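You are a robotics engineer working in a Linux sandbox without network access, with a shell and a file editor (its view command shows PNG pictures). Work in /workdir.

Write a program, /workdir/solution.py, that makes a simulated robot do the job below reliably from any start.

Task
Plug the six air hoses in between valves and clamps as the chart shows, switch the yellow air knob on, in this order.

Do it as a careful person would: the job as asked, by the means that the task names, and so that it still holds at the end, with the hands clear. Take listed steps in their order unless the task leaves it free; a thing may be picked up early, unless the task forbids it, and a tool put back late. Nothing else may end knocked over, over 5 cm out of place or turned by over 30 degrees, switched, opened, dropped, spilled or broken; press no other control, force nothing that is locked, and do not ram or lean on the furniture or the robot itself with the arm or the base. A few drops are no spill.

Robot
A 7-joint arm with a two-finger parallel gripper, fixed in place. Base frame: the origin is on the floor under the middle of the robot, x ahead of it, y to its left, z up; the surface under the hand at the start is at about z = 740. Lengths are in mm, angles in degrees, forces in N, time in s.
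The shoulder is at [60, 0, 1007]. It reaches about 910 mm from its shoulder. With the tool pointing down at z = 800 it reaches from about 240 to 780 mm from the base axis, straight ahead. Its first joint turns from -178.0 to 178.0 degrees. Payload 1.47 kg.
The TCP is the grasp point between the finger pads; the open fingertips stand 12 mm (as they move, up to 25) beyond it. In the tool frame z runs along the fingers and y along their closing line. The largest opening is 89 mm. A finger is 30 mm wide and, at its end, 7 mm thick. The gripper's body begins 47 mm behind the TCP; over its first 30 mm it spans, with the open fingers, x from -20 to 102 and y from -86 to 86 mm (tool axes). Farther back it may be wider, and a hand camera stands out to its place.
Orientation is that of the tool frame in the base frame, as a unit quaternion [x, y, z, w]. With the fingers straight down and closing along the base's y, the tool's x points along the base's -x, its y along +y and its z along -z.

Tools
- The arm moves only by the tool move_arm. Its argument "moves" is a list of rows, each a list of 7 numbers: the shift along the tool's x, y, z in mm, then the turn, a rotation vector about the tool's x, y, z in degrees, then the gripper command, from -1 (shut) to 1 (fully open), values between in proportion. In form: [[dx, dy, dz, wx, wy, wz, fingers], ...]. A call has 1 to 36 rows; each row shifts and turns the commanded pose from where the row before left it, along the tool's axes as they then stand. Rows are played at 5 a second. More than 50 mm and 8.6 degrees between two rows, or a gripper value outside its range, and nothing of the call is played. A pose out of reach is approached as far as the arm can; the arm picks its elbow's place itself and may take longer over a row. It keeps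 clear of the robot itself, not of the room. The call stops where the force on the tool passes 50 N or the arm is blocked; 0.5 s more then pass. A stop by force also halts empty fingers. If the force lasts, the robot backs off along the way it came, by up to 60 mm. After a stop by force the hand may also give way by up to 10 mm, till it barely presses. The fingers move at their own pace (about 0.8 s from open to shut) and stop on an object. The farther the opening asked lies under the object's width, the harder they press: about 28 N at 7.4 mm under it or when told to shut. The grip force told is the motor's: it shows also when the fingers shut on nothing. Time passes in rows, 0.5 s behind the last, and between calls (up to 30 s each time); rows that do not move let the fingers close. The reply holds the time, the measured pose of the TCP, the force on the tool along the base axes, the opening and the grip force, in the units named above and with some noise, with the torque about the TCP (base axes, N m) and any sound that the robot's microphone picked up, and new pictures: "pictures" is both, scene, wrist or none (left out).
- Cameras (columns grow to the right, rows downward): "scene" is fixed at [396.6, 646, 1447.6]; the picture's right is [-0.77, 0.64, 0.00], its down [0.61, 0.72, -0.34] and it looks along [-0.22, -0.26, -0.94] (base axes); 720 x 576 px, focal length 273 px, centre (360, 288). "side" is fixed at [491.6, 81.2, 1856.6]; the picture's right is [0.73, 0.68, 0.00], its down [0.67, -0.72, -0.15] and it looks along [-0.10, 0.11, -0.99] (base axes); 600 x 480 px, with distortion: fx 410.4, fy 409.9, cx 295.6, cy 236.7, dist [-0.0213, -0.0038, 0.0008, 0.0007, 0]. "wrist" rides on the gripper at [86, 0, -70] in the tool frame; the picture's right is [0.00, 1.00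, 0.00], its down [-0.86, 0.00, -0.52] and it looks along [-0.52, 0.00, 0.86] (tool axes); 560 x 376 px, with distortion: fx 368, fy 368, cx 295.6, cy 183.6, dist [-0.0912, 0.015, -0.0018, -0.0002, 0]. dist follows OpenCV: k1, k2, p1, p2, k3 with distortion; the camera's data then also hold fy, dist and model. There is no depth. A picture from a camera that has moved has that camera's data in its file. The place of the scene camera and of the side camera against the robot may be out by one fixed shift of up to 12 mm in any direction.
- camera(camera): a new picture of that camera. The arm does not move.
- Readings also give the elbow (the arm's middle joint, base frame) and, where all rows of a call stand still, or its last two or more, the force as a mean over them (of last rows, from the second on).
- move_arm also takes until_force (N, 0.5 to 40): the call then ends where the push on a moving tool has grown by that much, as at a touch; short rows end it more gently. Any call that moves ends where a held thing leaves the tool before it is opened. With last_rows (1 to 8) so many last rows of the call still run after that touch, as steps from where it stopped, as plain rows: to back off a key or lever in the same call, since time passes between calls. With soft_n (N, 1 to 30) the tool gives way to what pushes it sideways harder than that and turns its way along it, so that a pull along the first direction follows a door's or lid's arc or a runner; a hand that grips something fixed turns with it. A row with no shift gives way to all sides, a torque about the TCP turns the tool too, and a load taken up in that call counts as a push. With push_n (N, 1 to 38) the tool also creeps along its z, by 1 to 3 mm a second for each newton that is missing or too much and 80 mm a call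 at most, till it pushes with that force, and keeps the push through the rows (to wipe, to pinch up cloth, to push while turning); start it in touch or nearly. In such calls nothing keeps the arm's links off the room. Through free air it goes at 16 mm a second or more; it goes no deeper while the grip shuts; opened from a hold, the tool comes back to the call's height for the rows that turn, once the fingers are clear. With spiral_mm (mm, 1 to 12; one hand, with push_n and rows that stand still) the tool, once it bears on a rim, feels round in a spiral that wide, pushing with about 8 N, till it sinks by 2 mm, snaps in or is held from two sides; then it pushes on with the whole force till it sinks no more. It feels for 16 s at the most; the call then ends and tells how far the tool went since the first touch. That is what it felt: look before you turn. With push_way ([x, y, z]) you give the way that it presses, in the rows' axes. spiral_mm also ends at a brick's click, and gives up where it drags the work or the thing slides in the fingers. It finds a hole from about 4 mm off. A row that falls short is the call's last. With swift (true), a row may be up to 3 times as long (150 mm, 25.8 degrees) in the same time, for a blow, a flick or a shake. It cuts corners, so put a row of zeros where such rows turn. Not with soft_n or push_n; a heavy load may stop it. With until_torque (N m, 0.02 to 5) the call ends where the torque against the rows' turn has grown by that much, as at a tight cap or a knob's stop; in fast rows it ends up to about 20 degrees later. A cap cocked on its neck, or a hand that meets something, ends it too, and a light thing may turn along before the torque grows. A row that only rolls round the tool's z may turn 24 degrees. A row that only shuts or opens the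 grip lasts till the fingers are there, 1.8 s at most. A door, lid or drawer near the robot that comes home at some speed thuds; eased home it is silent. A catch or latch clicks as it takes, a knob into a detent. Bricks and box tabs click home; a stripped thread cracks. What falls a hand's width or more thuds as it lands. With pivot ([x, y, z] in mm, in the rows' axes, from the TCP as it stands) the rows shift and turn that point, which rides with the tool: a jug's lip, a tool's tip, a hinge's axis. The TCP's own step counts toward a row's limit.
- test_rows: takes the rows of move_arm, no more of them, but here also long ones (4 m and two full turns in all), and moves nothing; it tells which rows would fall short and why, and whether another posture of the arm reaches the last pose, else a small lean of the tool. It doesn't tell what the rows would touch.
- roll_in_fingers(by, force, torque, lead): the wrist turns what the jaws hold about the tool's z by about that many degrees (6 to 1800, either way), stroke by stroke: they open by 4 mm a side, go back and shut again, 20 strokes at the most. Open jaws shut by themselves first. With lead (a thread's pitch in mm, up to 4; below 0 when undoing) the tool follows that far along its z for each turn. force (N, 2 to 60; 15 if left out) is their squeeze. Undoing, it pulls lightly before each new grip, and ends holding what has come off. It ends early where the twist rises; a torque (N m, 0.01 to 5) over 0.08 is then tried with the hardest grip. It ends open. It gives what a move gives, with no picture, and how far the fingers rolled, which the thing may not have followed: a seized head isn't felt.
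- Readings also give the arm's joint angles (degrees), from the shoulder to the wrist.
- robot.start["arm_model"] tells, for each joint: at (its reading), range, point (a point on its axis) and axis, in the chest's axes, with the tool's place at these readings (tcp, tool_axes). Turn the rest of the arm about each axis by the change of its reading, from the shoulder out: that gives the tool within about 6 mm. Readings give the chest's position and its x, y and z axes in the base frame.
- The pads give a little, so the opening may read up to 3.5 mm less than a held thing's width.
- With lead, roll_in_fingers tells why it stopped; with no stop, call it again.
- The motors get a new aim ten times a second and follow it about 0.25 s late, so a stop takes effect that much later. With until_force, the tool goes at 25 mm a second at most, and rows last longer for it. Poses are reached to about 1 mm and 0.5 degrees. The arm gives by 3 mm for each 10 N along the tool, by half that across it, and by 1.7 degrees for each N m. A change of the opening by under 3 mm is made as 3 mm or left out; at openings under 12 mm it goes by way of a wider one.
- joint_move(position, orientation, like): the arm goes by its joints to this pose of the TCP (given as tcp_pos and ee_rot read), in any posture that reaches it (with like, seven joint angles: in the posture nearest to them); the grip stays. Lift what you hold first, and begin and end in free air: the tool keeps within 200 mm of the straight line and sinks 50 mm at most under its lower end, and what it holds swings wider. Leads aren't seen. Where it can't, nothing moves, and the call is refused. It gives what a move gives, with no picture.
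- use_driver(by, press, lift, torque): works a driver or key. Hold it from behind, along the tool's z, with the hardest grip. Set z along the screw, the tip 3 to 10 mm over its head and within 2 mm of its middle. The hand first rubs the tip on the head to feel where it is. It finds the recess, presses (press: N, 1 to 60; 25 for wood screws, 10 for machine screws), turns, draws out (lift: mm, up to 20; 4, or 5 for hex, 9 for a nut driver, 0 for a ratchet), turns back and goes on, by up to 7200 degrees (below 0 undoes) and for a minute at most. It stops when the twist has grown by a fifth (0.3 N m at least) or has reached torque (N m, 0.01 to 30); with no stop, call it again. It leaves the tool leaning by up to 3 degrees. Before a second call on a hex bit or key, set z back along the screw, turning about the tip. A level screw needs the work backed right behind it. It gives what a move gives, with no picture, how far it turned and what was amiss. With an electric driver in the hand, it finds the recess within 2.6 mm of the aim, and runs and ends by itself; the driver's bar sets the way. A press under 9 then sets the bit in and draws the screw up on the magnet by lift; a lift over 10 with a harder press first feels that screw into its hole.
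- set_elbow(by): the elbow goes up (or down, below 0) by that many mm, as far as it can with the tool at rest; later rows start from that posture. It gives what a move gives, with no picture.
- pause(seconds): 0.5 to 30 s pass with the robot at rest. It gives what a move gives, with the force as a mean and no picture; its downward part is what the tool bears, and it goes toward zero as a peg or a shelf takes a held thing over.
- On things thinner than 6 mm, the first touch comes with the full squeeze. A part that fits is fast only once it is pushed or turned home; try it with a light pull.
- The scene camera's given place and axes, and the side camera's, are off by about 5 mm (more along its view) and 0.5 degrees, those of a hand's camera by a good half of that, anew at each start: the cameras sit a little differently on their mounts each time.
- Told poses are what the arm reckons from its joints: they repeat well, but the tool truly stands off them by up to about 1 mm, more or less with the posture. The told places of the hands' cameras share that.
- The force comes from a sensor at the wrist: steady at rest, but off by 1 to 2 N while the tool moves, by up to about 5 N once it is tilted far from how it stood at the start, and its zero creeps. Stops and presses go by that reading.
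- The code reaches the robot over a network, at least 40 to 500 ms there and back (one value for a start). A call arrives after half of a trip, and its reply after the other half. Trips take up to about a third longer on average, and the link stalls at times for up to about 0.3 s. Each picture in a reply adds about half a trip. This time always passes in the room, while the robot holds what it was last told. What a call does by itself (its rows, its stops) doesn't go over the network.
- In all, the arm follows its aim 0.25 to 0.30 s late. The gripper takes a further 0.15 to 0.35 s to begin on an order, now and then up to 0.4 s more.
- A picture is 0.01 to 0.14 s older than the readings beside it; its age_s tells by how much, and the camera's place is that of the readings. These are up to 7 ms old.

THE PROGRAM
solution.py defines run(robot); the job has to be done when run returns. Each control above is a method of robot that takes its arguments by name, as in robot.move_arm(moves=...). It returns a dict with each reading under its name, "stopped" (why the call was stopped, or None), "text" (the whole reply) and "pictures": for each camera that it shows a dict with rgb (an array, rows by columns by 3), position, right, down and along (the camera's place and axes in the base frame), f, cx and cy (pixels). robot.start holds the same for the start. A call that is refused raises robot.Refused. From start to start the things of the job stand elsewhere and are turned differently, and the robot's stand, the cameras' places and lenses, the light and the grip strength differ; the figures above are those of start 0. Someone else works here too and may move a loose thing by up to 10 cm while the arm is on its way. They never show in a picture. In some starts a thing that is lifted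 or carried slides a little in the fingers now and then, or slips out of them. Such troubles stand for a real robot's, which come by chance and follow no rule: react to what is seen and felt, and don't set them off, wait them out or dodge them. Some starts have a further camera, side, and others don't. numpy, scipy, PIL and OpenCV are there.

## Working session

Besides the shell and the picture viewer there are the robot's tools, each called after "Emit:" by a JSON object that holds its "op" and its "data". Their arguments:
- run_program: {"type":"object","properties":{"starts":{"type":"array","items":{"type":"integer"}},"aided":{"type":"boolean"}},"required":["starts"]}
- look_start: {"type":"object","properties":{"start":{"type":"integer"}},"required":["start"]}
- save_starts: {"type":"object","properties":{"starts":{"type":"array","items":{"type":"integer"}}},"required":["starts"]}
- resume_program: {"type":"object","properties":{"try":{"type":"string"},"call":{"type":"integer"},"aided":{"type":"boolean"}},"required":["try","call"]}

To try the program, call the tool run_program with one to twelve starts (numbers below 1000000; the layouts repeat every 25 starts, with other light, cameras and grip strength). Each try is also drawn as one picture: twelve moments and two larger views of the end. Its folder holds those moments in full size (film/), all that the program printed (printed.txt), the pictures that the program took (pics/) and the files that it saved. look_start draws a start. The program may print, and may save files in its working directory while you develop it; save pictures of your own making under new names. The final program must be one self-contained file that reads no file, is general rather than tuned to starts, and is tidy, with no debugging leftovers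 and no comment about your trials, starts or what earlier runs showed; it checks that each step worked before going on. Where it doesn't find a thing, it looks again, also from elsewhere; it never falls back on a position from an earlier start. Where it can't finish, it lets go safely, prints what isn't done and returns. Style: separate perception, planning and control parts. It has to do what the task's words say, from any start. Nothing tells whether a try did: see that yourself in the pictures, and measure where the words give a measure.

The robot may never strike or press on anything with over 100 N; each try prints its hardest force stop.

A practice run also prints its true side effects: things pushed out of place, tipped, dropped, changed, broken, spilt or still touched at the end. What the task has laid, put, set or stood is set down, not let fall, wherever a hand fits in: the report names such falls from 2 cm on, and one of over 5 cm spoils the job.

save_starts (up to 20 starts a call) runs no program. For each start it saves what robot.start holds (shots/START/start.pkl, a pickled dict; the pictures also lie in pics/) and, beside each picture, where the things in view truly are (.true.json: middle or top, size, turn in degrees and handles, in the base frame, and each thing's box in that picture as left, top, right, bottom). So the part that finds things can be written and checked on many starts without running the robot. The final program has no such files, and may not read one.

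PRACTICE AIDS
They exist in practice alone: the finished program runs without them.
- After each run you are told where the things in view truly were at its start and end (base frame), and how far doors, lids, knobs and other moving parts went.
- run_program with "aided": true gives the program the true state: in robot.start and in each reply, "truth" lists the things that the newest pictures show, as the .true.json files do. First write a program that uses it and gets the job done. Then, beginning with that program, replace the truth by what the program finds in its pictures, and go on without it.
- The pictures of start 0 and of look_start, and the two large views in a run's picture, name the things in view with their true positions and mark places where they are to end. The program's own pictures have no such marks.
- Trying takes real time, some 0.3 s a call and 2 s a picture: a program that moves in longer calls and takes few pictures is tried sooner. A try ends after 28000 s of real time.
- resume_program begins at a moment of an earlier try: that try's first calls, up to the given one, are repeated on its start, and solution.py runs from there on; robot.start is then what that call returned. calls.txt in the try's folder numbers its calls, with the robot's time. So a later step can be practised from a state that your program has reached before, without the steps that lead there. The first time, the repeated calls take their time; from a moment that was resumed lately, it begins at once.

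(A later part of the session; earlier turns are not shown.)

Emit:
{"op": "run_program", "data": {"starts": [419,416,400,402,408,413,420,401,404,409,417,423]}}

```text
start 419: the program ran to its end; ended at 1310 s after 578 calls; force stops 0; side effects: none; picture: runs/047_start419/film.png
truly, at the start (base frame, mm): blue air hose middle [43.0, 491.0, 744.0]; blue hose plug middle [114.0, 399.0, 748.0], turned -74.0 degrees; blue hose plug middle [147.0, 439.0, 748.0], turned 5.0 degrees; blue air hose middle [142.0, 623.0, 744.0]; blue hose plug middle [198.0, 522.0, 748.0], turned -83.0 degrees; blue hose plug middle [236.0, 556.0, 748.0], turned -4.0 degrees; blue air hose middle [222.0, 665.0, 744.0]; blue hose plug middle [286.0, 568.0, 748.0], turned -78.0 degrees; blue hose plug middle [321.0, 605.0, 748.0], turned 1.0 degrees; red air hose middle [621.0, -11.0, 744.0]; red hose plug middle [514.0, 34.0, 748.0], turned -6.0 degrees; red hose plug middle [544.0, 76.0, 748.0], turned -59.0 degrees; red air hose middle [724.0, 46.0, 744.0]; red hose plug middle [609.0, 56.0, 748.0], turned 21.0 degrees; red hose plug middle [621.0, 91.0, 748.0], turned -19.0 degrees; red air hose middle [710.0, 86.0, 750.0]
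truly, at the end (base frame, mm): blue air hose middle [396.0, 343.0, 909.0]; blue hose plug middle [345.0, 341.0, 799.0], turned -150.0 degrees; blue hose plug middle [424.0, 354.0, 797.0], turned 68.0 degrees; blue air hose middle [403.0, 372.0, 892.0]; blue hose plug middle [345.0, 433.0, 797.0], turned -61.0 degrees; blue hose plug middle [378.0, 308.0, 799.0], turned -10.0 degrees; blue air hose middle [469.0, 293.0, 902.0]; blue hose plug middle [503.0, 274.0, 797.0], turned 32.0 degrees; blue hose plug middle [412.0, 274.0, 800.0], turned -11.0 degrees; red air hose middle [403.0, 367.0, 902.0]; red hose plug middle [318.0, 315.0, 800.0], turned -107.0 degrees; red hose plug middle [474.0, 403.0, 797.0], turned 146.0 degrees; red air hose middle [469.0, 287.0, 893.0]; red hose plug middle [386.0, 247.0, 800.0], turned -63.0 degrees; red hose plug middle [553.0, 324.0, 797.0], turned -23.0 degrees; red air hose middle [358.0, 380.0, 893.0]
Done: six hoses are plugged in and the air is on.

start 416: the program ran to its end; ended at 1559 s after 617 calls; force stops 0; side effects: none; picture: runs/047_start416/film.png
truly, at the start (base frame, mm): blue air hose middle [63.0, 528.0, 744.0]; blue hose plug middle [135.0, 438.0, 748.0], turned -73.0 degrees; blue hose plug middle [167.0, 478.0, 748.0], turned 6.0 degrees; blue air hose middle [173.0, 669.0, 744.0]; blue hose plug middle [223.0, 565.0, 748.0], turned -86.0 degrees; blue hose plug middle [263.0, 597.0, 748.0], turned 6.0 degrees; blue air hose middle [256.0, 654.0, 744.0]; blue hose plug middle [324.0, 556.0, 748.0], turned 33.0 degrees; blue hose plug middle [335.0, 607.0, 748.0], turned 46.0 degrees; red air hose middle [646.0, 28.0, 744.0]; red hose plug middle [545.0, 86.0, 748.0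], turned 3.0 degrees; red hose plug middle [581.0, 124.0, 748.0], turned -84.0 degrees; red air hose middle [740.0, 119.0, 744.0]; red hose plug middle [627.0, 144.0, 748.0], turned 21.0 degrees; red hose plug middle [649.0, 191.0, 748.0], turned -66.0 degrees; red air hose middle [822.0, 213.0, 744.0]
truly, at the end (base frame, mm): blue air hose middle [439.0, 396.0, 902.0]; blue hose plug middle [460.0, 389.0, 797.0], turned -17.0 degrees; blue hose plug middle [380.0, 377.0, 799.0], turned 71.0 degrees; blue air hose middle [502.0, 327.0, 902.0]; blue hose plug middle [538.0, 310.0, 797.0], turned 46.0 degrees; blue hose plug middle [448.0, 309.0, 800.0], turned -6.0 degrees; blue air hose middle [432.0, 378.0, 880.0]; blue hose plug middle [381.0, 468.0, 797.0], turned -53.0 degrees; blue hose plug middle [413.0, 343.0, 799.0], turned 37.0 degrees; red air hose middle [435.0, 398.0, 897.0]; red hose plug middle [353.0, 350.0, 799.0], turned -77.0 degrees; red hose plug middle [509.0, 438.0, 797.0], turned 149.0 degrees; red air hose middle [416.0, 419.0, 896.0]; red hose plug middle [430.0, 517.0, 798.0], turned -152.0 degrees; red hose plug middle [387.0, 316.0, 800.0], turned -143.0 degrees; red air hose middle [503.0, 323.0, 892.0]
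Setback at the red hose 3-C: the arm was stopped: stopped in row 6: the held thing left the tool; the commanded pose is now the measured one
Done: six hoses are plugged in and the air is on.

start 400: the program ran to its end; ended at 1328 s after 579 calls; force stops 0; side effects: none; picture: runs/047_start400/film.png
truly, at the start (base frame, mm): blue air hose middle [123.0, 468.0, 744.0]; blue hose plug middle [221.0, 406.0, 748.0], turned -54.0 degrees; blue hose plug middle [238.0, 455.0, 748.0], turned 25.0 degrees; blue air hose middle [276.0, 537.0, 746.0]; blue hose plug middle [333.0, 434.0, 748.0], turned -115.0 degrees; blue hose plug middle [369.0, 471.0, 748.0], turned -138.0 degrees; blue air hose middle [303.0, 601.0, 746.0]; blue hose plug middle [402.0, 543.0, 749.0], turned -145.0 degrees; blue hose plug middle [413.0, 572.0, 748.0], turned -88.0 degrees; red air hose middle [672.0, -39.0, 744.0]; red hose plug middle [573.0, 20.0, 748.0], turned 2.0 degrees; red hose plug middle [609.0, 58.0, 748.0], turned -84.0 degrees; red air hose middle [767.0, 29.0, 744.0]; red hose plug middle [662.0, 74.0, 748.0], turned 17.0 degrees; red hose plug middle [690.0, 117.0, 748.0], turned -65.0 degrees; red air hose middle [851.0, 70.0, 744.0]
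truly, at the end (base frame, mm): blue air hose middle [509.0, 320.0, 904.0]; blue hose plug middle [530.0, 318.0, 797.0], turned -35.0 degrees; blue hose plug middle [451.0, 306.0, 799.0], turned 71.0 degrees; blue air hose middle [572.0, 253.0, 902.0]; blue hose plug middle [609.0, 239.0, 797.0], turned 41.0 degrees; blue hose plug middle [519.0, 238.0, 799.0], turned 14.0 degrees; blue air hose middle [491.0, 343.0, 904.0]; blue hose plug middle [451.0, 397.0, 797.0], turned -58.0 degrees; blue hose plug middle [484.0, 272.0, 800.0], turned 14.0 degrees; red air hose middle [506.0, 317.0, 893.0]; red hose plug middle [580.0, 367.0, 797.0], turned 149.0 degrees; red hose plug middle [424.0, 280.0, 799.0], turned 147.0 degrees; red air hose middle [473.0, 350.0, 895.0]; red hose plug middle [458.0, 246.0, 800.0], turned -47.0 degrees; red hose plug middle [501.0, 447.0, 797.0], turned -69.0 degrees; red air hose middle [574.0, 250.0, 891.0]
Done: six hoses are plugged in and the air is on.

start 402: the program ran to its end; ended at 1589 s after 626 calls; force stops 0; side effects: none; picture: runs/047_start402/film.png
truly, at the start (base frame, mm): blue air hose middle [101.0, 511.0, 744.0]; blue hose plug middle [149.0, 405.0, 748.0], turned -88.0 degrees; blue hose plug middle [190.0, 436.0, 748.0], turned -8.0 degrees; blue air hose middle [269.0, 595.0, 744.0]; blue hose plug middle [296.0, 482.0, 748.0], turned -83.0 degrees; blue hose plug middle [343.0, 505.0, 748.0], turned -34.0 degrees; blue air hose middle [280.0, 640.0, 749.0]; blue hose plug middle [371.0, 576.0, 749.0], turned 8.0 degrees; blue hose plug middle [385.0, 621.0, 748.0], turned 146.0 degrees; red air hose middle [656.0, 11.0, 744.0]; red hose plug middle [548.0, 52.0, 748.0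], turned 12.0 degrees; red hose plug middle [577.0, 95.0, 748.0], turned -74.0 degrees; red air hose middle [726.0, 83.0, 744.0]; red hose plug middle [623.0, 136.0, 748.0], turned 6.0 degrees; red hose plug middle [657.0, 175.0, 748.0], turned -81.0 degrees; red air hose middle [834.0, 175.0, 744.0]
truly, at the end (base frame, mm): blue air hose middle [471.0, 345.0, 906.0]; blue hose plug middle [495.0, 354.0, 797.0], turned -62.0 degrees; blue hose plug middle [415.0, 341.0, 799.0], turned 72.0 degrees; blue air hose middle [537.0, 285.0, 903.0]; blue hose plug middle [574.0, 274.0, 797.0], turned 47.0 degrees; blue hose plug middle [483.0, 274.0, 799.0], turned 29.0 degrees; blue air hose middle [453.0, 373.0, 896.0]; blue hose plug middle [416.0, 432.0, 798.0], turned -131.0 degrees; blue hose plug middle [449.0, 308.0, 800.0], turned -91.0 degrees; red air hose middle [484.0, 348.0, 896.0]; red hose plug middle [389.0, 315.0, 799.0], turned -78.0 degrees; red hose plug middle [544.0, 403.0, 797.0], turned 145.0 degrees; red air hose middle [445.0, 383.0, 898.0]; red hose plug middle [422.0, 281.0, 799.0], turned -49.0 degrees; red hose plug middle [465.0, 482.0, 798.0], turned -96.0 degrees; red air hose middle [539.0, 284.0, 889.0]
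Done: six hoses are plugged in and the air is on.

start 408: the program ran to its end; ended at 1409 s after 625 calls; force stops 0; side effects: none; picture: runs/047_start408/film.png
truly, at the start (base frame, mm): blue air hose middle [3.0, 573.0, 744.0]; blue hose plug middle [46.0, 466.0, 748.0], turned -90.0 degrees; blue hose plug middle [89.0, 495.0, 748.0], turned -11.0 degrees; blue air hose middle [114.0, 672.0, 746.0]; blue hose plug middle [105.0, 555.0, 748.0], turned 5.0 degrees; blue hose plug middle [157.0, 565.0, 749.0], turned 17.0 degrees; blue air hose middle [146.0, 687.0, 765.0]; blue hose plug middle [243.0, 633.0, 749.0], turned -121.0 degrees; blue hose plug middle [250.0, 652.0, 747.0], turned -112.0 degrees; red air hose middle [522.0, -29.0, 744.0]; red hose plug middle [432.0, 44.0, 748.0], turned -6.0 degrees; red hose plug middle [473.0, 76.0, 748.0], turned -93.0 degrees; red air hose middle [582.0, 98.0, 744.0]; red hose plug middle [515.0, 192.0, 748.0], turned -21.0 degrees; red hose plug middle [562.0, 212.0, 748.0], turned -108.0 degrees; red air hose middle [691.0, 188.0, 744.0]
truly, at the end (base frame, mm): blue air hose middle [354.0, 387.0, 909.0]; blue hose plug middle [309.0, 377.0, 800.0], turned -149.0 degrees; blue hose plug middle [389.0, 389.0, 797.0], turned 135.0 degrees; blue air hose middle [354.0, 410.0, 894.0]; blue hose plug middle [343.0, 343.0, 799.0], turned 101.0 degrees; blue hose plug middle [310.0, 468.0, 797.0], turned 42.0 degrees; blue air hose middle [431.0, 325.0, 902.0]; blue hose plug middle [468.0, 310.0, 797.0], turned 44.0 degrees; blue hose plug middle [377.0, 309.0, 799.0], turned 6.0 degrees; red air hose middle [320.0, 419.0, 892.0]; red hose plug middle [316.0, 316.0, 799.0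], turned -49.0 degrees; red hose plug middle [359.0, 517.0, 797.0], turned -53.0 degrees; red air hose middle [378.0, 376.0, 896.0]; red hose plug middle [283.0, 350.0, 800.0], turned -92.0 degrees; red hose plug middle [438.0, 438.0, 797.0], turned 132.0 degrees; red air hose middle [433.0, 321.0, 894.0]
Setback at the red hose 2-A: the loose plug stands where it cannot be taken
Done: six hoses are plugged in and the air is on.

start 413: the program ran to its end; ended at 1466 s after 583 calls; force stops 0; side effects: none; picture: runs/047_start413/film.png
truly, at the start (base frame, mm): blue air hose middle [210.0, 432.0, 745.0]; blue hose plug middle [242.0, 320.0, 748.0], turned -30.0 degrees; blue hose plug middle [289.0, 347.0, 749.0], turned 131.0 degrees; blue air hose middle [256.0, 446.0, 746.0]; blue hose plug middle [366.0, 398.0, 748.0], turned 76.0 degrees; blue hose plug middle [370.0, 474.0, 748.0], turned 90.0 degrees; blue air hose middle [315.0, 597.0, 744.0]; blue hose plug middle [391.0, 510.0, 748.0], turned -71.0 degrees; blue hose plug middle [421.0, 552.0, 748.0], turned 8.0 degrees; red air hose middle [647.0, -128.0, 744.0]; red hose plug middle [589.0, -28.0, 748.0], turned -163.0 degrees; red hose plug middle [638.0, -13.0, 748.0], turned -153.0 degrees; red air hose middle [812.0, -26.0, 744.0]; red hose plug middle [702.0, 11.0, 748.0], turned 15.0 degrees; red hose plug middle [729.0, 55.0, 748.0], turned -72.0 degrees; red air hose middle [831.0, 66.0, 744.0]
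truly, at the end (base frame, mm): blue air hose middle [608.0, 216.0, 903.0]; blue hose plug middle [645.0, 204.0, 798.0], turned 29.0 degrees; blue hose plug middle [554.0, 203.0, 799.0], turned 16.0 degrees; blue air hose middle [514.0, 308.0, 901.0]; blue hose plug middle [487.0, 362.0, 797.0], turned -85.0 degrees; blue hose plug middle [520.0, 237.0, 799.0], turned -62.0 degrees; blue air hose middle [527.0, 293.0, 900.0]; blue hose plug middle [566.0, 283.0, 797.0], turned 127.0 degrees; blue hose plug middle [486.0, 271.0, 799.0], turned 73.0 degrees; red air hose middle [547.0, 286.0, 900.0]; red hose plug middle [459.0, 244.0, 799.0], turned -118.0 degrees; red hose plug middle [615.0, 332.0, 798.0], turned -177.0 degrees; red air hose middle [505.0, 311.0, 896.0]; red hose plug middle [493.0, 210.0, 799.0], turned -50.0 degrees; red hose plug middle [536.0, 411.0, 797.0], turned -67.0 degrees; red air hose middle [610.0, 214.0, 889.0]
Done: six hoses are plugged in and the air is on.

start 420: the program ran to its end; ended at 1372 s after 623 calls; force stops 0; side effects: none; picture: runs/047_start420/film.png
truly, at the start (base frame, mm): blue air hose middle [349.0, 126.0, 744.0]; blue hose plug middle [318.0, 15.0, 748.0], turned -127.0 degrees; blue hose plug middle [370.0, 12.0, 748.0], turned -48.0 degrees; blue air hose middle [493.0, 162.0, 744.0]; blue hose plug middle [428.0, 62.0, 748.0], turned -157.0 degrees; blue hose plug middle [477.0, 52.0, 748.0], turned -150.0 degrees; blue air hose middle [617.0, 198.0, 746.0]; blue hose plug middle [559.0, 103.0, 748.0], turned 58.0 degrees; blue hose plug middle [595.0, 93.0, 750.0], turned 100.0 degrees; red air hose middle [317.0, -566.0, 744.0]; red hose plug middle [335.0, -452.0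, 748.0], turned -66.0 degrees; red hose plug middle [383.0, -471.0, 748.0], turned -152.0 degrees; red air hose middle [462.0, -590.0, 744.0]; red hose plug middle [453.0, -473.0, 748.0], turned -78.0 degrees; red hose plug middle [484.0, -482.0, 748.0], turned -44.0 degrees; red air hose middle [583.0, -608.0, 746.0]
truly, at the end (base frame, mm): blue air hose middle [494.0, -165.0, 897.0]; blue hose plug middle [500.0, -88.0, 799.0], turned -135.0 degrees; blue hose plug middle [435.0, -200.0, 800.0], turned -101.0 degrees; blue air hose middle [474.0, -183.0, 909.0]; blue hose plug middle [435.0, -152.0, 800.0], turned 167.0 degrees; blue hose plug middle [500.0, -200.0, 797.0], turned 66.0 degrees; blue air hose middle [482.0, -268.0, 899.0]; blue hose plug middle [435.0, -248.0, 799.0], turned -161.0 degrees; blue hose plug middle [500.0, -312.0, 797.0], turned -175.0 degrees; red air hose middle [484.0, -201.0, 895.0]; red hose plug middle [397.0, -152.0, 799.0], turned -137.0 degrees; red hose plug middle [570.0, -200.0, 797.0], turned 83.0 degrees; red air hose middle [487.0, -143.0, 901.0]; red hose plug middle [397.0, -200.0, 800.0], turned -106.0 degrees; red hose plug middle [570.0, -88.0, 797.0], turned 118.0 degrees; red air hose middle [489.0, -278.0, 895.0]
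Setback at the red hose 1-B: the fingers came down on something
Done: six hoses are plugged in and the air is on.

start 401: the program ran to its end; ended at 1382 s after 646 calls; force stops 0; side effects: none; picture: runs/047_start401/film.png
truly, at the start (base frame, mm): blue air hose middle [55.0, 512.0, 744.0]; blue hose plug middle [91.0, 402.0, 748.0], turned -93.0 degrees; blue hose plug middle [136.0, 429.0, 748.0], turned -14.0 degrees; blue air hose middle [145.0, 606.0, 744.0]; blue hose plug middle [173.0, 494.0, 748.0], turned -98.0 degrees; blue hose plug middle [219.0, 517.0, 748.0], turned -19.0 degrees; blue air hose middle [217.0, 671.0, 744.0]; blue hose plug middle [254.0, 561.0, 748.0], turned -93.0 degrees; blue hose plug middle [298.0, 588.0, 748.0], turned -14.0 degrees; red air hose middle [625.0, 5.0, 744.0]; red hose plug middle [513.0, 27.0, 748.0], turned 29.0 degrees; red hose plug middle [532.0, 75.0, 748.0], turned -44.0 degrees; red air hose middle [680.0, 84.0, 744.0]; red hose plug middle [575.0, 136.0, 748.0], turned -13.0 degrees; red hose plug middle [610.0, 175.0, 748.0], turned -90.0 degrees; red air hose middle [767.0, 155.0, 744.0]
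truly, at the end (base frame, mm): blue air hose middle [390.0, 354.0, 910.0]; blue hose plug middle [344.0, 341.0, 799.0], turned -149.0 degrees; blue hose plug middle [424.0, 354.0, 797.0], turned 85.0 degrees; blue air hose middle [468.0, 290.0, 902.0]; blue hose plug middle [503.0, 275.0, 797.0], turned 43.0 degrees; blue hose plug middle [412.0, 274.0, 799.0], turned -7.0 degrees; blue air hose middle [391.0, 374.0, 898.0]; blue hose plug middle [345.0, 433.0, 797.0], turned -105.0 degrees; blue hose plug middle [378.0, 308.0, 800.0], turned -50.0 degrees; red air hose middle [468.0, 286.0, 890.0]; red hose plug middle [386.0, 247.0, 800.0], turned -59.0 degrees; red hose plug middle [553.0, 324.0, 797.0], turned -56.0 degrees; red air hose middle [407.0, 351.0, 901.0]; red hose plug middle [318.0, 315.0, 799.0], turned -118.0 degrees; red hose plug middle [474.0, 403.0, 797.0], turned 106.0 degrees; red air hose middle [355.0, 384.0, 894.0]
Setback at the blue hose 1-B: the arm was stopped: stopped in row 7: the held thing left the tool; the commanded pose is now the measured one
Setback at the red hose 1-B: the arm was stopped: stopped in row 5: the held thing left the tool; the commanded pose is now the measured one
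Done: six hoses are plugged in and the air is on.

start 404: the program ran to its end; ended at 1336 s after 584 calls; force stops 0; side effects: none; picture: runs/047_start404/film.png
truly, at the start (base frame, mm): blue air hose middle [153.0, 482.0, 744.0]; blue hose plug middle [228.0, 393.0, 748.0], turned -85.0 degrees; blue hose plug middle [258.0, 434.0, 748.0], turned 29.0 degrees; blue air hose middle [243.0, 510.0, 744.0]; blue hose plug middle [330.0, 432.0, 748.0], turned -66.0 degrees; blue hose plug middle [354.0, 479.0, 748.0], turned 19.0 degrees; blue air hose middle [267.0, 591.0, 744.0]; blue hose plug middle [370.0, 538.0, 748.0], turned -37.0 degrees; blue hose plug middle [382.0, 588.0, 748.0], turned 26.0 degrees; red air hose middle [658.0, -44.0, 746.0]; red hose plug middle [559.0, 20.0, 748.0], turned -122.0 degrees; red hose plug middle [600.0, 55.0, 749.0], turned -155.0 degrees; red air hose middle [725.0, -21.0, 746.0]; red hose plug middle [680.0, 86.0, 748.0], turned -10.0 degrees; red hose plug middle [730.0, 95.0, 748.0], turned -1.0 degrees; red air hose middle [815.0, 119.0, 744.0]
truly, at the end (base frame, mm): blue air hose middle [575.0, 254.0, 903.0]; blue hose plug middle [609.0, 239.0, 797.0], turned 30.0 degrees; blue hose plug middle [518.0, 238.0, 799.0], turned 5.0 degrees; blue air hose middle [513.0, 321.0, 905.0]; blue hose plug middle [531.0, 318.0, 797.0], turned -110.0 degrees; blue hose plug middle [451.0, 306.0, 800.0], turned 69.0 degrees; blue air hose middle [493.0, 341.0, 903.0]; blue hose plug middle [451.0, 397.0, 798.0], turned -59.0 degrees; blue hose plug middle [484.0, 272.0, 800.0], turned -21.0 degrees; red air hose middle [474.0, 350.0, 895.0]; red hose plug middle [458.0, 246.0, 799.0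], turned -47.0 degrees; red hose plug middle [500.0, 447.0, 797.0], turned -80.0 degrees; red air hose middle [505.0, 319.0, 893.0]; red hose plug middle [580.0, 367.0, 797.0], turned 145.0 degrees; red hose plug middle [424.0, 280.0, 800.0], turned 138.0 degrees; red air hose middle [574.0, 250.0, 889.0]
Done: six hoses are plugged in and the air is on.

start 409: the program ran to its end; ended at 2012 s after 880 calls; force stops 0; side effects: none; picture: runs/047_start409/film.png
truly, at the start (base frame, mm): blue air hose middle [52.0, 514.0, 744.0]; blue hose plug middle [114.0, 416.0, 748.0], turned -79.0 degrees; blue hose plug middle [150.0, 453.0, 748.0], turned 0.0 degrees; blue air hose middle [153.0, 641.0, 744.0]; blue hose plug middle [182.0, 530.0, 748.0], turned -112.0 degrees; blue hose plug middle [228.0, 552.0, 748.0], turned -12.0 degrees; blue air hose middle [248.0, 665.0, 744.0]; blue hose plug middle [310.0, 566.0, 748.0], turned -52.0 degrees; blue hose plug middle [345.0, 604.0, 748.0], turned 4.0 degrees; red air hose middle [554.0, -2.0, 746.0]; red hose plug middle [447.0, 50.0, 748.0], turned -123.0 degrees; red hose plug middle [481.0, 80.0, 748.0], turned -107.0 degrees; red air hose middle [598.0, 58.0, 747.0]; red hose plug middle [524.0, 139.0, 749.0], turned 59.0 degrees; red hose plug middle [555.0, 170.0, 748.0], turned 19.0 degrees; red air hose middle [782.0, 188.0, 744.0]
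truly, at the end (base frame, mm): blue air hose middle [395.0, 360.0, 908.0]; blue hose plug middle [345.0, 342.0, 799.0], turned -151.0 degrees; blue hose plug middle [424.0, 354.0, 797.0], turned 82.0 degrees; blue air hose middle [366.0, 382.0, 905.0]; blue hose plug middle [345.0, 433.0, 797.0], turned -75.0 degrees; blue hose plug middle [378.0, 307.0, 799.0], turned 58.0 degrees; blue air hose middle [459.0, 277.0, 908.0]; blue hose plug middle [503.0, 274.0, 798.0], turned 33.0 degrees; blue hose plug middle [412.0, 273.0, 799.0], turned -27.0 degrees; red air hose middle [364.0, 382.0, 898.0]; red hose plug middle [352.0, 281.0, 800.0], turned -48.0 degrees; red hose plug middle [394.0, 482.0, 797.0], turned -91.0 degrees; red air hose middle [608.0, 65.0, 766.0]; red hose plug middle [539.0, 152.0, 749.0], turned 38.0 degrees; red hose plug middle [564.0, 168.0, 747.0], turned 28.0 degrees; red air hose middle [412.0, 348.0, 900.0]
Setback at the red hose 2-A: the fingers met something
Setback at the red hose 2-A: the fingers met something
Setback at the red hose 3-C: the fingers came down on something
Setback at the red hose 3-C: the fingers shut to 0 mm instead of 14 mm
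Setback at the red hose 3-C: the fingers met something
Setback at the red hose 3-C: the fingers met something
Setback at the red hose 3-C: the fingers met something
Setback at the red hose 3-C: the fingers met something
Setback at the red hose 3-C: the fingers met something
Setback at the red hose 3-C: the fingers met something
Setback at the red hose 3-C: the fingers met something
Setback at the red hose 3-C: the fingers met something
Setback at the red hose 3-C: the fingers met something
Setback at the red hose 3-C: the fingers met something
Setback at the red hose 3-C: the fingers shut to 0 mm instead of 14 mm
Setback at the red hose 3-C: the fingers met something
Gave up, as the fingers met something. Not done: the red hose 3-C, the air knob.

start 417: the program ran to its end; ended at 1403 s after 612 calls; force stops 0; side effects: none; picture: runs/047_start417/film.png
truly, at the start (base frame, mm): blue air hose middle [335.0, 182.0, 744.0]; blue hose plug middle [296.0, 73.0, 748.0], turned -131.0 degrees; blue hose plug middle [348.0, 67.0, 748.0], turned -52.0 degrees; blue air hose middle [510.0, 203.0, 746.0]; blue hose plug middle [418.0, 133.0, 748.0], turned 141.0 degrees; blue hose plug middle [470.0, 90.0, 748.0], turned 149.0 degrees; blue air hose middle [551.0, 212.0, 746.0]; blue hose plug middle [557.0, 99.0, 749.0], turned 95.0 degrees; blue hose plug middle [595.0, 105.0, 748.0], turned -117.0 degrees; red air hose middle [389.0, -496.0, 744.0]; red hose plug middle [312.0, -408.0, 748.0], turned -29.0 degrees; red hose plug middle [352.0, -389.0, 748.0], turned -68.0 degrees; red air hose middle [472.0, -485.0, 745.0]; red hose plug middle [429.0, -382.0, 748.0], turned 93.0 degrees; red hose plug middle [469.0, -379.0, 749.0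], turned 67.0 degrees; red air hose middle [564.0, -526.0, 744.0]
truly, at the end (base frame, mm): blue air hose middle [465.0, -140.0, 899.0]; blue hose plug middle [435.0, -102.0, 799.0], turned -180.0 degrees; blue hose plug middle [500.0, -150.0, 797.0], turned 62.0 degrees; blue air hose middle [486.0, -218.0, 902.0]; blue hose plug middle [500.0, -262.0, 797.0], turned 6.0 degrees; blue hose plug middle [435.0, -198.0, 800.0], turned 0.0 degrees; blue air hose middle [500.0, -127.0, 882.0]; blue hose plug middle [500.0, -38.0, 797.0], turned -136.0 degrees; blue hose plug middle [435.0, -150.0, 799.0], turned -136.0 degrees; red air hose middle [484.0, -94.0, 901.0]; red hose plug middle [397.0, -150.0, 800.0], turned -108.0 degrees; red hose plug middle [570.0, -38.0, 798.0], turned 146.0 degrees; red air hose middle [486.0, -232.0, 896.0]; red hose plug middle [570.0, -262.0, 797.0], turned 122.0 degrees; red hose plug middle [397.0, -198.0, 799.0], turned 114.0 degrees; red air hose middle [488.0, -136.0, 902.0]
Setback at the blue hose 2-A: the arm was stopped: stopped in row 5: the held thing left the tool; the commanded pose is now the measured one
Done: six hoses are plugged in and the air is on.

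start 423: the program ran to its end; ended at 1455 s after 685 calls; force stops 0; side effects: none; picture: runs/047_start423/film.png
truly, at the start (base frame, mm): blue air hose middle [128.0, 463.0, 746.0]; blue hose plug middle [154.0, 352.0, 748.0], turned 23.0 degrees; blue hose plug middle [191.0, 366.0, 749.0], turned 28.0 degrees; blue air hose middle [133.0, 513.0, 745.0]; blue hose plug middle [244.0, 486.0, 748.0], turned -81.0 degrees; blue hose plug middle [246.0, 523.0, 748.0], turned -97.0 degrees; blue air hose middle [259.0, 662.0, 744.0]; blue hose plug middle [292.0, 551.0, 748.0], turned -95.0 degrees; blue hose plug middle [337.0, 576.0, 748.0], turned -16.0 degrees; red air hose middle [546.0, -67.0, 744.0]; red hose plug middle [505.0, 42.0, 748.0], turned -57.0 degrees; red hose plug middle [556.0, 49.0, 748.0], turned -132.0 degrees; red air hose middle [653.0, -7.0, 744.0]; red hose plug middle [600.0, 96.0, 748.0], turned -30.0 degrees; red hose plug middle [651.0, 108.0, 748.0], turned -116.0 degrees; red air hose middle [772.0, 104.0, 744.0]
truly, at the end (base frame, mm): blue air hose middle [504.0, 253.0, 903.0]; blue hose plug middle [539.0, 239.0, 797.0], turned 50.0 degrees; blue hose plug middle [448.0, 238.0, 800.0], turned -2.0 degrees; blue air hose middle [419.0, 337.0, 903.0]; blue hose plug middle [381.0, 397.0, 797.0], turned -72.0 degrees; blue hose plug middle [413.0, 273.0, 799.0], turned -46.0 degrees; blue air hose middle [425.0, 321.0, 909.0]; blue hose plug middle [380.0, 306.0, 800.0], turned -150.0 degrees; blue hose plug middle [460.0, 318.0, 797.0], turned 108.0 degrees; red air hose middle [392.0, 350.0, 894.0]; red hose plug middle [387.0, 246.0, 799.0], turned -45.0 degrees; red hose plug middle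 [430.0, 447.0, 797.0], turned -76.0 degrees; red air hose middle [447.0, 310.0, 896.0]; red hose plug middle [353.0, 279.0, 799.0], turned -92.0 degrees; red hose plug middle [509.0, 368.0, 797.0], turned 149.0 degrees; red air hose middle [504.0, 250.0, 890.0]
Setback at the red hose 2-A: the plug did not find its port
Setback at the red hose 2-A: the hose is not where it was seen
Done: six hoses are plugged in and the air is on.
```

```bash
cd /workdir; cp solution.py solution_047.py.bak; cp -r src src_047; ls runs/047_start409; ls runs/047_start409/pics | tail -50; sed -n 1,60p dev/logs.py; cat src/f_control.py
```

```text
calls.txt
film
film.png
pics
printed.txt
solution.py
848_wrist.json
848_wrist.png
851_wrist.json
851_wrist.png
854_wrist.json
854_wrist.png
856_wrist.json
856_wrist.png
869_wrist.json
869_wrist.png
871_wrist.json
871_wrist.png
873_wrist.json
873_wrist.png
875_wrist.json
875_wrist.png
878_wrist.json
878_wrist.png
881_wrist.json
881_wrist.png
883_wrist.json
883_wrist.png
895_wrist.json
895_wrist.png
897_wrist.json
897_wrist.png
899_wrist.json
899_wrist.png
901_wrist.json
901_wrist.png
904_wrist.json
904_wrist.png
907_wrist.json
907_wrist.png
909_wrist.json
909_wrist.png
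923_wrist.json
923_wrist.png
925_wrist.json
925_wrist.png
927_wrist.json
927_wrist.png
929_wrist.json
929_wrist.png
932_wrist.json
932_wrist.png
935_wrist.json
935_wrist.png
937_wrist.json
937_wrist.png
from lib import *
import pickle, glob
def read(run):
    return pickle.load(open(f'/workdir/runs/{run}/log.pkl','rb'))
def views_of(log, mount=np.zeros(6), white=np.ones(3), P=None):
    out=[]; last=None
    for i,(name,kw,r) in enumerate(log):
        if 'tcp_pos' in r: last=r
        if i and 'wrist' in r.get('pictures',{}):
            v=View(r['pictures']['wrist'],Pose(np.array(last['tcp_pos']),Rotation.from_quat(last['ee_rot']).as_matrix()),last['finger_gap']); v.correct(mount,white,P); v.call=i; out.append(v)
    return out
def surveys():
    for d in sorted(glob.glob('/workdir/runs/00[89]_*')):
        run=d.split('/')[-1]; log,notes=read(run); p,R,mount,white=notes[0]
        vs=views_of(log,mount,white); 
        yield run.split('start')[1], Pose(p,R), vs, ({'blue':vs[3:5],'red':vs[6:8]} if len(vs)==8 else {'blue':vs[3:4],'red':vs[5:6]})
def sheet(ims,cols,name='a'):
    h=max(i.shape[0] for i in ims); w=max(i.shape[1] for i in ims); M=np.zeros((h*-(-len(ims)//cols),w*cols,3),np.uint8)
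    for k,i in enumerate(ims): M[k//cols*h:k//cols*h+i.shape[0],k%cols*w:k%cols*w+i.shape[1]]=np.clip(i,0,255)
    cv2.imwrite(f'/workdir/tmp/{name}.png',M[...,::-1])
def label(im,t):
    im=np.ascontiguousarray(np.clip(im,0,255).astype(np.uint8)); cv2.putText(im,str(t),(3,16),0,0.55,(255,255,0),2); return im
np.set_printoptions(suppress=True, precision=1, linewidth=200)
def thaw(x):
    if isinstance(x,tuple) and len(x)==2 and isinstance(x[0],str) and isinstance(x[1],dict) and x[0] in globals(): 
        try: return globals()[x[0]](**{k:thaw(v) for k,v in x[1].items()})
        except TypeError: return {k:thaw(v) for k,v in x[1].items()}
    if isinstance(x,tuple) and len(x)==6 and isinstance(x[0],str) and x[0]=='room':
        r=Room(thaw(x[1])); r.seated,r.arches=x[2:4]; r.loose_arches=x[4] if isinstance(x[4],dict) else {}; return r
    if isinstance(x,(list,tuple)): return type(x)(thaw(v) for v in x)
    if isinstance(x,dict): return {k:thaw(v) for k,v in x.items()}
    return x
class Run:
    def __init__(s,run):
        s.name=run; s.log,notes=read(run); s.notes=[(n,a,thaw(args),thaw(r),b) for n,a,args,r,b in notes]
        fp=[n for n in s.notes if n[0]=='fit_panel']; s.P,s.mount=fp[-1][3]; s.white=[n for n in s.notes if n[0]=='plate_white'][-1][3]
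        s.views={v.call:v for v in views_of(s.log,s.mount,s.white,s.P)}
    def pose(s,i):
        while 'tcp_pos' not in s.log[i][2]: i-=1
        r=s.log[i][2]; return Pose(np.array(r['tcp_pos']),Rotation.from_quat(r['ee_rot']).as_matrix())
    def of(s,name): return [n for n in s.notes if n[0]==name]
    def truth(s,i,zmin=752): return [(t['name'][0],s.P.to_local(np.array(t['centre'])).round(),t['tilt']) for t in s.log[i][2].get('truth',[]) if 'plug' in t['name'] and t['centre'][2]>zmin]
    def dump(s,a=1,b=None,q=False):
        for i in range(a,min(b or len(s.log),len(s.log))):
            n,kw,r=s.log[i]
            if 'refused' in r: print(i,n,'REFUSED',np.round(kw.get('like',0))); continue
            if n=='camera': print(i,'camera',*['%s%s%s'%t for t in s.truth(i)]); continue
            p=s.pose(i); z=p.R[:,2]@s.P.R
            print(i,n[:4],len(kw.get('moves',[])),kw.get('until_force',''),'t',r['time_s'],s.P.to_local(p.p),'psi %.0f tilt %.0f cam %.0f'%(bearing(z),angle_between(z,-UP),bearing(p.R[:,0]@s.P.R)),'F',np.array(r['contact_force'])@s.P.R,'gap',r['finger_gap'],r.get('heard',''),(r['stopped'] or '')[:60],np.round(r['joint angles']).astype(int) if q else '')
    def pics(s,calls,cols=3,scale=1,name='a'):
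        sheet([label(cv2.resize(s.views[c].rgb,None,fx=scale,fy=scale),c) for c in calls],cols,name)
def story(r,a=0,b=10**6):
    """events and changes of the plugs over the panel"""
    ev={}
    for n in r.notes:
        if n[0] in ('plug_in_first','plug_in_second','unplug','replug','grasp','seat_plug','set_down','recover','switch_on','check_plugs','switch_air','inspect_panel'):
            ev.setdefault(n[1],[]).insert(0,n[0]+(' '+''.join(n[2][2]) if n[0]=='seat_plug' else ''))
            if isinstance(n[3],tuple) and n[3] and isinstance(n[3][0],str) and n[3][0]=='Setback' and n[0] in('plug_in_first','plug_in_second','switch_on','switch_air'): ev.setdefault(n[4],[]).insert(0,'!!'+n[3][1][:40])
    last={}
    for i,(n,kw,x) in enumerate(r.log):

# =================================================================================================
# Control
# =================================================================================================

# Rounds of places at which a plug feels for its port: (along the fingers' lean, aside).
PROBES = (((1.5, 0), (4.5, 0), (-1.5, 0)),
          ((0, 0), (3, 0), (7, 0), (-4, 0), (-7, 0), (1.5, 2.5), (1.5, -2.5)))


class Setback(Exception):
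    """A step did not work."""


class Refusal(Setback):
    """The arm cannot get to a posture from where it is."""


class DeadEnd(Setback):
    """Trying the same step again would not help."""


class Arm:
    """Moves the hand, keeps the latest readings and takes the wrist camera's pictures."""

    def __init__(self, robot):
        self.robot = robot
        self.mount, self.white, self.panel = np.zeros(6), np.ones(3), None
        self.sounds = ""
        self.note(robot.start)
        self.opening, self.tare = FULL_GAP, self.force

    def note(self, reply):
        """Take the readings from a reply."""
        self.reply = reply
        self.pose = Pose(np.array(reply["tcp_pos"], float),
                         Rotation.from_quat(reply["ee_rot"]).as_matrix())
        self.joints = np.array(reply["joint angles"], float)
        self.force = np.array(reply["contact_force"], float)
        self.gap = float(reply["finger_gap"])
        self.sounds += str(reply.get("heard") or "")

    def heard(self, sound):
        """Whether there was such a sound since this was last asked."""
        before, self.sounds = self.sounds, self.sounds.replace(sound, "")
        return before != self.sounds

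    @property
    def holding(self):
        return self.opening == 0 and self.gap > 2

    def rows(self, poses, step, spin):
        """The rows for move_arm that lead through poses."""
        path = densified([self.pose] + poses, step, spin)
        grip = float(np.clip(2 * self.opening / FULL_GAP - 1, -1, 1))
        return [[*a.to_local(b.p).tolist(), *(a.turn_to(b) @ a.R).tolist(), grip]
                for a, b in zip(path, path[1:])] or [[0.0] * 6 + [grip]]

    def play(self, poses, step=40.0, spin=8.0, **options):
        """Move through poses; tell whether the arm was stopped on the way."""
        rows = self.rows(poses, step, spin)
        for first in range(0, len(rows), 36):
            self.note(self.robot.move_arm(moves=rows[first:first + 36], **options))
            if self.reply["stopped"]:
                return True
        return False

    def go(self, *poses, step=40.0, spin=8.0, **options):
        """Move through poses, which nothing should hinder."""
        if self.play(list(poses), step, spin, **options):
            raise Setback(f"the arm was stopped: {self.reply['stopped']}")
        missed = np.linalg.norm(self.pose.turn_to(poses[-1]))
        if distance(self.pose.p, poses[-1].p) > 10 or missed > 4:
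            raise Setback("the arm fell short")

    def creep(self, *poses):
        """Move through poses near the hoses, so gently that catching on one pulls no plug out."""
        self.go(*poses, step=20, spin=6, until_force=6)

    def feel(self, pose, force, step=2.0):
        """Move towards a pose till the tool meets a force; tell whether it did."""
        return self.play([pose], step, until_force=force)

    def set_fingers(self, opening):
        self.opening = opening
        self.play([])

    def wait(self, seconds):
        self.note(self.robot.pause(seconds=seconds))

    def swing(self, room, posture, splits=3):
        """Go to a posture by the joints, in parts where the whole is too much.

        A posture that the robot refuses even from near by is shunned from then on.
        """
        origins, axes = link_frames(posture)
        if not (splits and swings_wide(self.joints, posture)):
            try:
                self.note(self.robot.joint_move(
                    position=origins[6].tolist(), like=posture.tolist(),
                    orientation=Rotation.from_matrix(axes[6]).as_quat().tolist()))
            except self.robot.Refused as refusal:
                if not splits:
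                    room.refused = np.vstack([room.refused, posture])
                    raise Refusal(f"a joint move was refused: {refusal}") from refusal
            else:
                if self.reply["stopped"]:
                    raise Setback(f"the arm was stopped: {self.reply['stopped']}")
                return
        self.swing(room, (self.joints + posture) / 2, splits - 1)
        self.swing(room, posture, splits - 1)

    def travel_to(self, room, posture, held=None):
        """Go to a posture through open air, minding the hose of a held plug where that can be."""
        route = (plan_route(room, self.joints, posture, held)
                 or plan_route(room, self.joints, posture))
        if route is None:
            raise Refusal("no way through open air")
        for via in route:
            self.swing(room, via)

    def shut_on(self, width):
        """Shut the fingers, and check that they hold something this wide."""
        self.set_fingers(0.0)
        if not width - 3.6 < self.gap < width + 3:
            raise Setback(f"the fingers shut to {self.gap:.0f} mm instead of {width:.0f} mm")

    def reach_round(self, pose):
        """Bring the open fingers round something, gently."""
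        if distance(self.pose.p, pose.p) > 35:
            near = self.pose.towards(pose, 1 - 30 / distance(self.pose.p, pose.p))
            self.go(near, step=15, until_force=10)
        self.feel(pose, 4, step=4)
        if distance(self.pose.p, pose.p) > 4:
            raise Setback("the fingers met something")

    def settle_on_bench(self, pose):
        """Lower the fingers round something till they almost touch the bench.

        Returns how much higher than expected the thing lies.
        """
        self.go(pose.raised(14))
        self.feel(pose.raised(-4), 3)
        height = self.pose.p[2] - pose.p[2]
        if height > 2.5:
            raise Setback("the fingers came down on something")
        self.go(pose.raised(height + 1.2))
        return height + 2.5

    def touch_port(self, seat, along, aside):
        """Touch a port lightly with the held plug; returns how far the hand stays over its seat."""
        aim = seat.shifted(along * leaning(seat) + aside * seat.R[:, 1])
        self.go(self.pose.raised(max(aim.p[2] + 17 - self.pose.p[2], 0)), aim.raised(18), step=15)
        self.tare = self.force
        self.feel(aim.raised(9), 3, step=0.5)
        return self.pose.p[2] - aim.p[2]

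    def enter_port(self, seat, port):
        """Find the port's hole by light touches, and work the plug into it.

        A hard touch beside the hole would swivel the plug between the pads. Returns the seat at
        the height that the touches tell.
        """
        self.go(seat.raised(24), step=15)
        for offsets in PROBES:
            heights = {}
            for offset in offsets:
                heights[offset] = self.touch_port(seat, *offset)
                if heights[offset] < max(11.5, max(heights.values()) - 1.6):
                    break
            deepest = min(heights, key=heights.get)
            if heights[deepest] < heights[offset] - 0.2:
                self.touch_port(seat, *deepest)
            seat = seat.raised(max(max(heights.values()) - 15, 0))
            self.bear(4, self.pose)
            for along, push, about in ((0, 5, None), (0, 8, None), (0, 9, port), (-2, 9, port),
                                       (2, 9, port)):
                self.bear(push, seat.shifted(along * leaning(seat)), about)
                if self.pose.p[2] - seat.p[2] < 8.8:
                    return seat
            self.ease()
        raise Setback("the plug did not find its port")

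    def bear(self, push, seat, about=None):
        """Step towards pushing down with a force, and twist to and fro about a point.

        The hand gives way along its closing line. Across that it keeps over the seat, since the
        plug could swivel between the pads.
        """
        force, forward, side = self.force - self.tare, leaning(seat), seat.R[:, 1]
        shift = (0.25 * (force @ side) * side - np.clip(0.6 * (push - force[2]), -5, 5) * UP
                 + (0.1 * force + 0.7 * (seat.p - self.pose.p)) @ forward * forward)
        aim = Pose(self.pose.p + shift, seat.R)
        twists = [] if about is None else [TWIST, -TWIST, 0]
        self.play([aim] + [aim.turned(turn(UP, angle), about) for angle in twists], spin=4)

    def push_home(self, seat, port):
        """Press the plug ever harder, twisting it lest it bind; tell whether it snapped in."""
        self.heard("snap")
        self.bear(10, seat)
        for along, push in ((0, 16), (0, 19), (-2, 17), (2, 17), (0, 22), (-3.5, 19), (3.5, 19),
                            (0, 25)):
            for about in (None, port):
                self.bear(push, seat.shifted(along * leaning(seat)), about)
                if self.heard("snap"):
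                    return True
        return False

    def ease(self):
        """Take the push off the held plug."""
        for _ in range(3):
            if abs(self.force[2] - self.tare[2]) > 4:
                self.bear(2, self.pose)

    def resists(self, way):
        """Whether the held plug withstands a light pull this way."""
        start = self.pose
        self.feel(start.shifted(7 * way), 4, step=0.7)
        gone = (self.pose.p - start.p) @ way
        self.go(start, step=2)
        return gone < 5.5

    def pull_out(self, port):
        """Draw the held plug out of its port."""
        seat, self.tare = self.pose, self.force
        for pull, about in itertools.product((10, 14, 18, 22, 26), (None, None, port)):
            self.bear(-pull, seat, about)
            if self.heard("pop") or self.pose.p[2] - seat.p[2] > 12:
                return
        self.ease()
        raise Setback("the plug did not come out")

    def look(self):
        """A new picture from the wrist camera."""
        reply = self.robot.camera(camera="wrist")
        self.sounds += str(reply.get("heard") or "")
        view = View(reply["pictures"]["wrist"], self.pose, self.gap)
        view.correct(self.mount, self.white, self.panel)
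        return view
```

View /workdir/runs/047_start409/film.png

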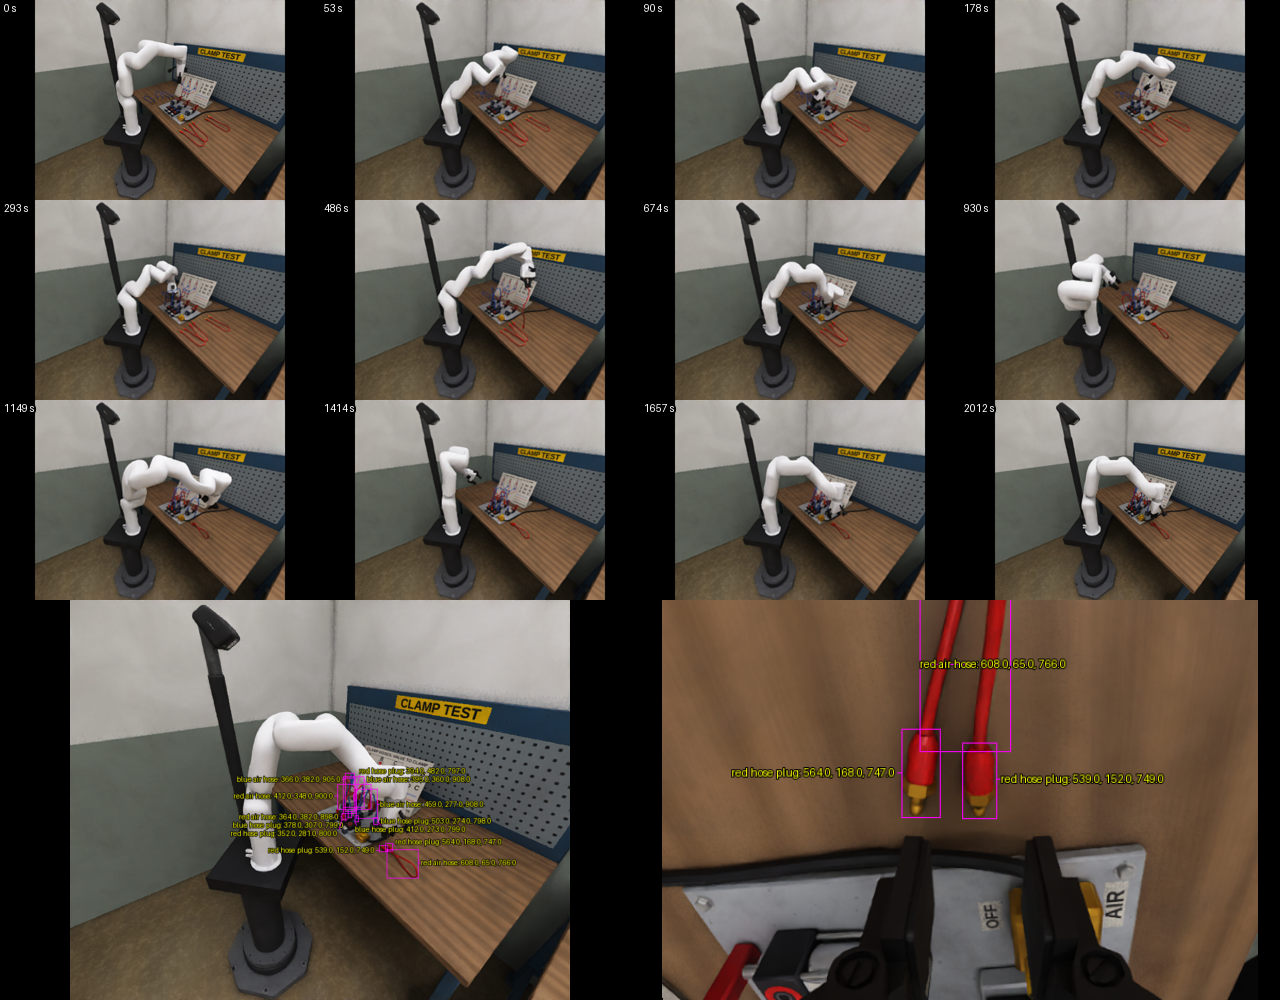

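```bash
cd /workdir; cat dev/knobs.py | head -50; sed -n 1,5p runs/047_start409/calls.txt; awk 'NR>=560' runs/047_start409/calls.txt | cut -c1-170 | head -130; cat runs/047_start409/pics/848_wrist.json
```

```text
from logs import *
import json,os
def load(f):
    p=json.load(open(f[:-4]+'.json')); p['rgb']=cv2.imread(f)[...,::-1]; return View(p)
def panel_of(d):
    fs=sorted(glob.glob(d+'/pics/*_wrist.png'),key=lambda f:int(f.split('/')[-1].split('_')[0]))
    fs=[f for f in fs if int(f.split('/')[-1].split('_')[0])>0]
    vs=[load(f) for f in fs[:3]]
    P=fit_panel(vs[:1],guess_panel(vs[0])[1])[0]; white=plate_white(vs[0],P)
    P,mount=fit_panel(vs,P); return P,mount,white,fs
def cases():
    if os.path.exists('knobs.pkl'): return pickle.load(open('knobs.pkl','rb'))
    out=[]
    for d in sorted(glob.glob('/workdir/runs/04[145]_*')):
        P,mount,white,fs=panel_of(d)
        for f in fs[-18:]:
            v=load(f); v.correct(mount,white,P); k=P.to_world(KNOB)
            if abs(distance(v.eye.p,k)-300)<25 and angle_between(k-v.eye.p,v.eye.R[:,2])<3:
                v.maps=None; out.append((d.split('start')[1]+':'+f.split('/')[-1][:3],v,P))
    pickle.dump(out,open('knobs.pkl','wb')); return out
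if __name__=='__main__':
    ims=[]
    for name,v,P in cases():
        t=np.arange(-24,24,0.3); g=level_grid(P,KNOB[0]+t,KNOB[1]-t,KNOB[2])
        im=v.sample(v.rgb,g).copy(); cv2.line(im,(80,0),(80,160),(255,0,255),1); cv2.line(im,(0,80),(160,80),(255,0,255),1)
        ims.append(label(im,name))
    print(len(ims)); sheet(ims,11)
1 1.9 s joint_move
2 2.2 s camera
3 4.5 s joint_move
4 4.8 s camera
5 7.9 s joint_move
560 1323.3 s move_arm
561 1327.0 s move_arm
562 1329.5 s joint_move
563 1331.5 s joint_move
564 1333.7 s joint_move
565 1335.5 s move_arm
566 1335.8 s camera
567 1338.5 s joint_move
568 1338.8 s camera
569 1342.7 s joint_move
570 1343.0 s camera
571 1351.0 s joint_move
572 1351.3 s camera
573 1353.7 s joint_move
574 1355.4 s joint_move
575 1355.7 s camera
576 1358.0 s joint_move
577 1360.2 s joint_move
578 1360.5 s camera
579 1363.3 s joint_move
580 1363.6 s camera
581 1372.4 s joint_move
582 1373.7 s joint_move
583 1375.5 s move_arm
584 1376.5 s move_arm
585 1378.2 s move_arm
586 1380.6 s move_arm
587 1381.7 s move_arm
588 1385.4 s move_arm
589 1387.9 s joint_move
590 1390.6 s joint_move
591 1392.0 s joint_move
592 1394.0 s move_arm
593 1394.3 s camera
594 1397.0 s joint_move
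595 1397.3 s camera
596 1401.2 s joint_move
597 1401.5 s camera
598 1409.5 s joint_move
599 1409.7 s camera
600 1412.2 s joint_move
601 1413.7 s joint_move
602 1414.0 s camera
603 1416.1 s joint_move
604 1418.2 s joint_move
605 1418.5 s camera
606 1421.3 s joint_move
607 1421.6 s camera
608 1431.7 s joint_move
609 1433.0 s joint_move
610 1434.8 s move_arm
611 1435.8 s move_arm
612 1437.4 s move_arm
613 1439.8 s move_arm
614 1440.8 s move_arm
615 1444.6 s move_arm
616 1447.3 s joint_move
617 1450.0 s joint_move
618 1451.4 s joint_move
619 1454.0 s move_arm
620 1454.3 s camera
621 1457.1 s joint_move
622 1457.4 s camera
623 1461.4 s joint_move
624 1461.7 s camera
625 1469.6 s joint_move
626 1469.9 s camera
627 1472.5 s joint_move
628 1474.1 s joint_move
629 1474.4 s camera
630 1476.5 s joint_move
631 1478.6 s joint_move
632 1478.9 s camera
633 1481.8 s joint_move
634 1482.1 s camera
635 1489.5 s joint_move
636 1490.8 s joint_move
637 1492.8 s move_arm
638 1494.0 s move_arm
639 1495.6 s move_arm
640 1498.1 s move_arm
641 1499.1 s move_arm
642 1502.8 s move_arm
643 1504.6 s joint_move
644 1506.7 s joint_move
645 1508.0 s joint_move
646 1509.8 s move_arm
647 1510.1 s camera
648 1512.9 s joint_move
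649 1513.2 s camera
650 1517.1 s joint_move
651 1517.4 s camera
652 1525.4 s joint_move
653 1525.7 s camera
654 1528.1 s joint_move
655 1529.7 s joint_move
656 1530.0 s camera
657 1532.1 s joint_move
658 1534.3 s joint_move
659 1534.7 s camera
660 1537.4 s joint_move
661 1537.7 s camera
662 1546.1 s joint_move
663 1547.9 s move_arm
664 1548.9 s move_arm
665 1550.5 s move_arm
666 1552.9 s move_arm
667 1554.0 s move_arm
668 1557.7 s move_arm
669 1560.4 s joint_move
670 1562.3 s joint_move
671 1564.3 s joint_move
672 1566.2 s move_arm
673 1566.5 s camera
674 1569.3 s joint_move
675 1569.6 s camera
676 1573.5 s joint_move
677 1573.8 s camera
678 1582.0 s joint_move
679 1582.3 s camera
680 1584.7 s joint_move
681 1586.3 s joint_move
682 1586.6 s camera
683 1589.1 s joint_move
684 1590.7 s joint_move
685 1592.3 s joint_move
686 1592.6 s camera
687 1595.3 s joint_move
688 1595.7 s camera
689 1602.0 s joint_move
{"position": [562.6, 110.1, 1207.4], "right": [-0.7073, -0.7069, 0.0005], "down": [-0.7069, 0.7073, -0.0017], "along": [0.0008, -0.0015, -1.0], "f": 368.0, "cx": 295.6, "cy": 183.6, "fy": 368.0, "dist": [-0.0912, 0.015, -0.0018, -0.0002, 0], "model": "radial", "age_s": 0.035}
```

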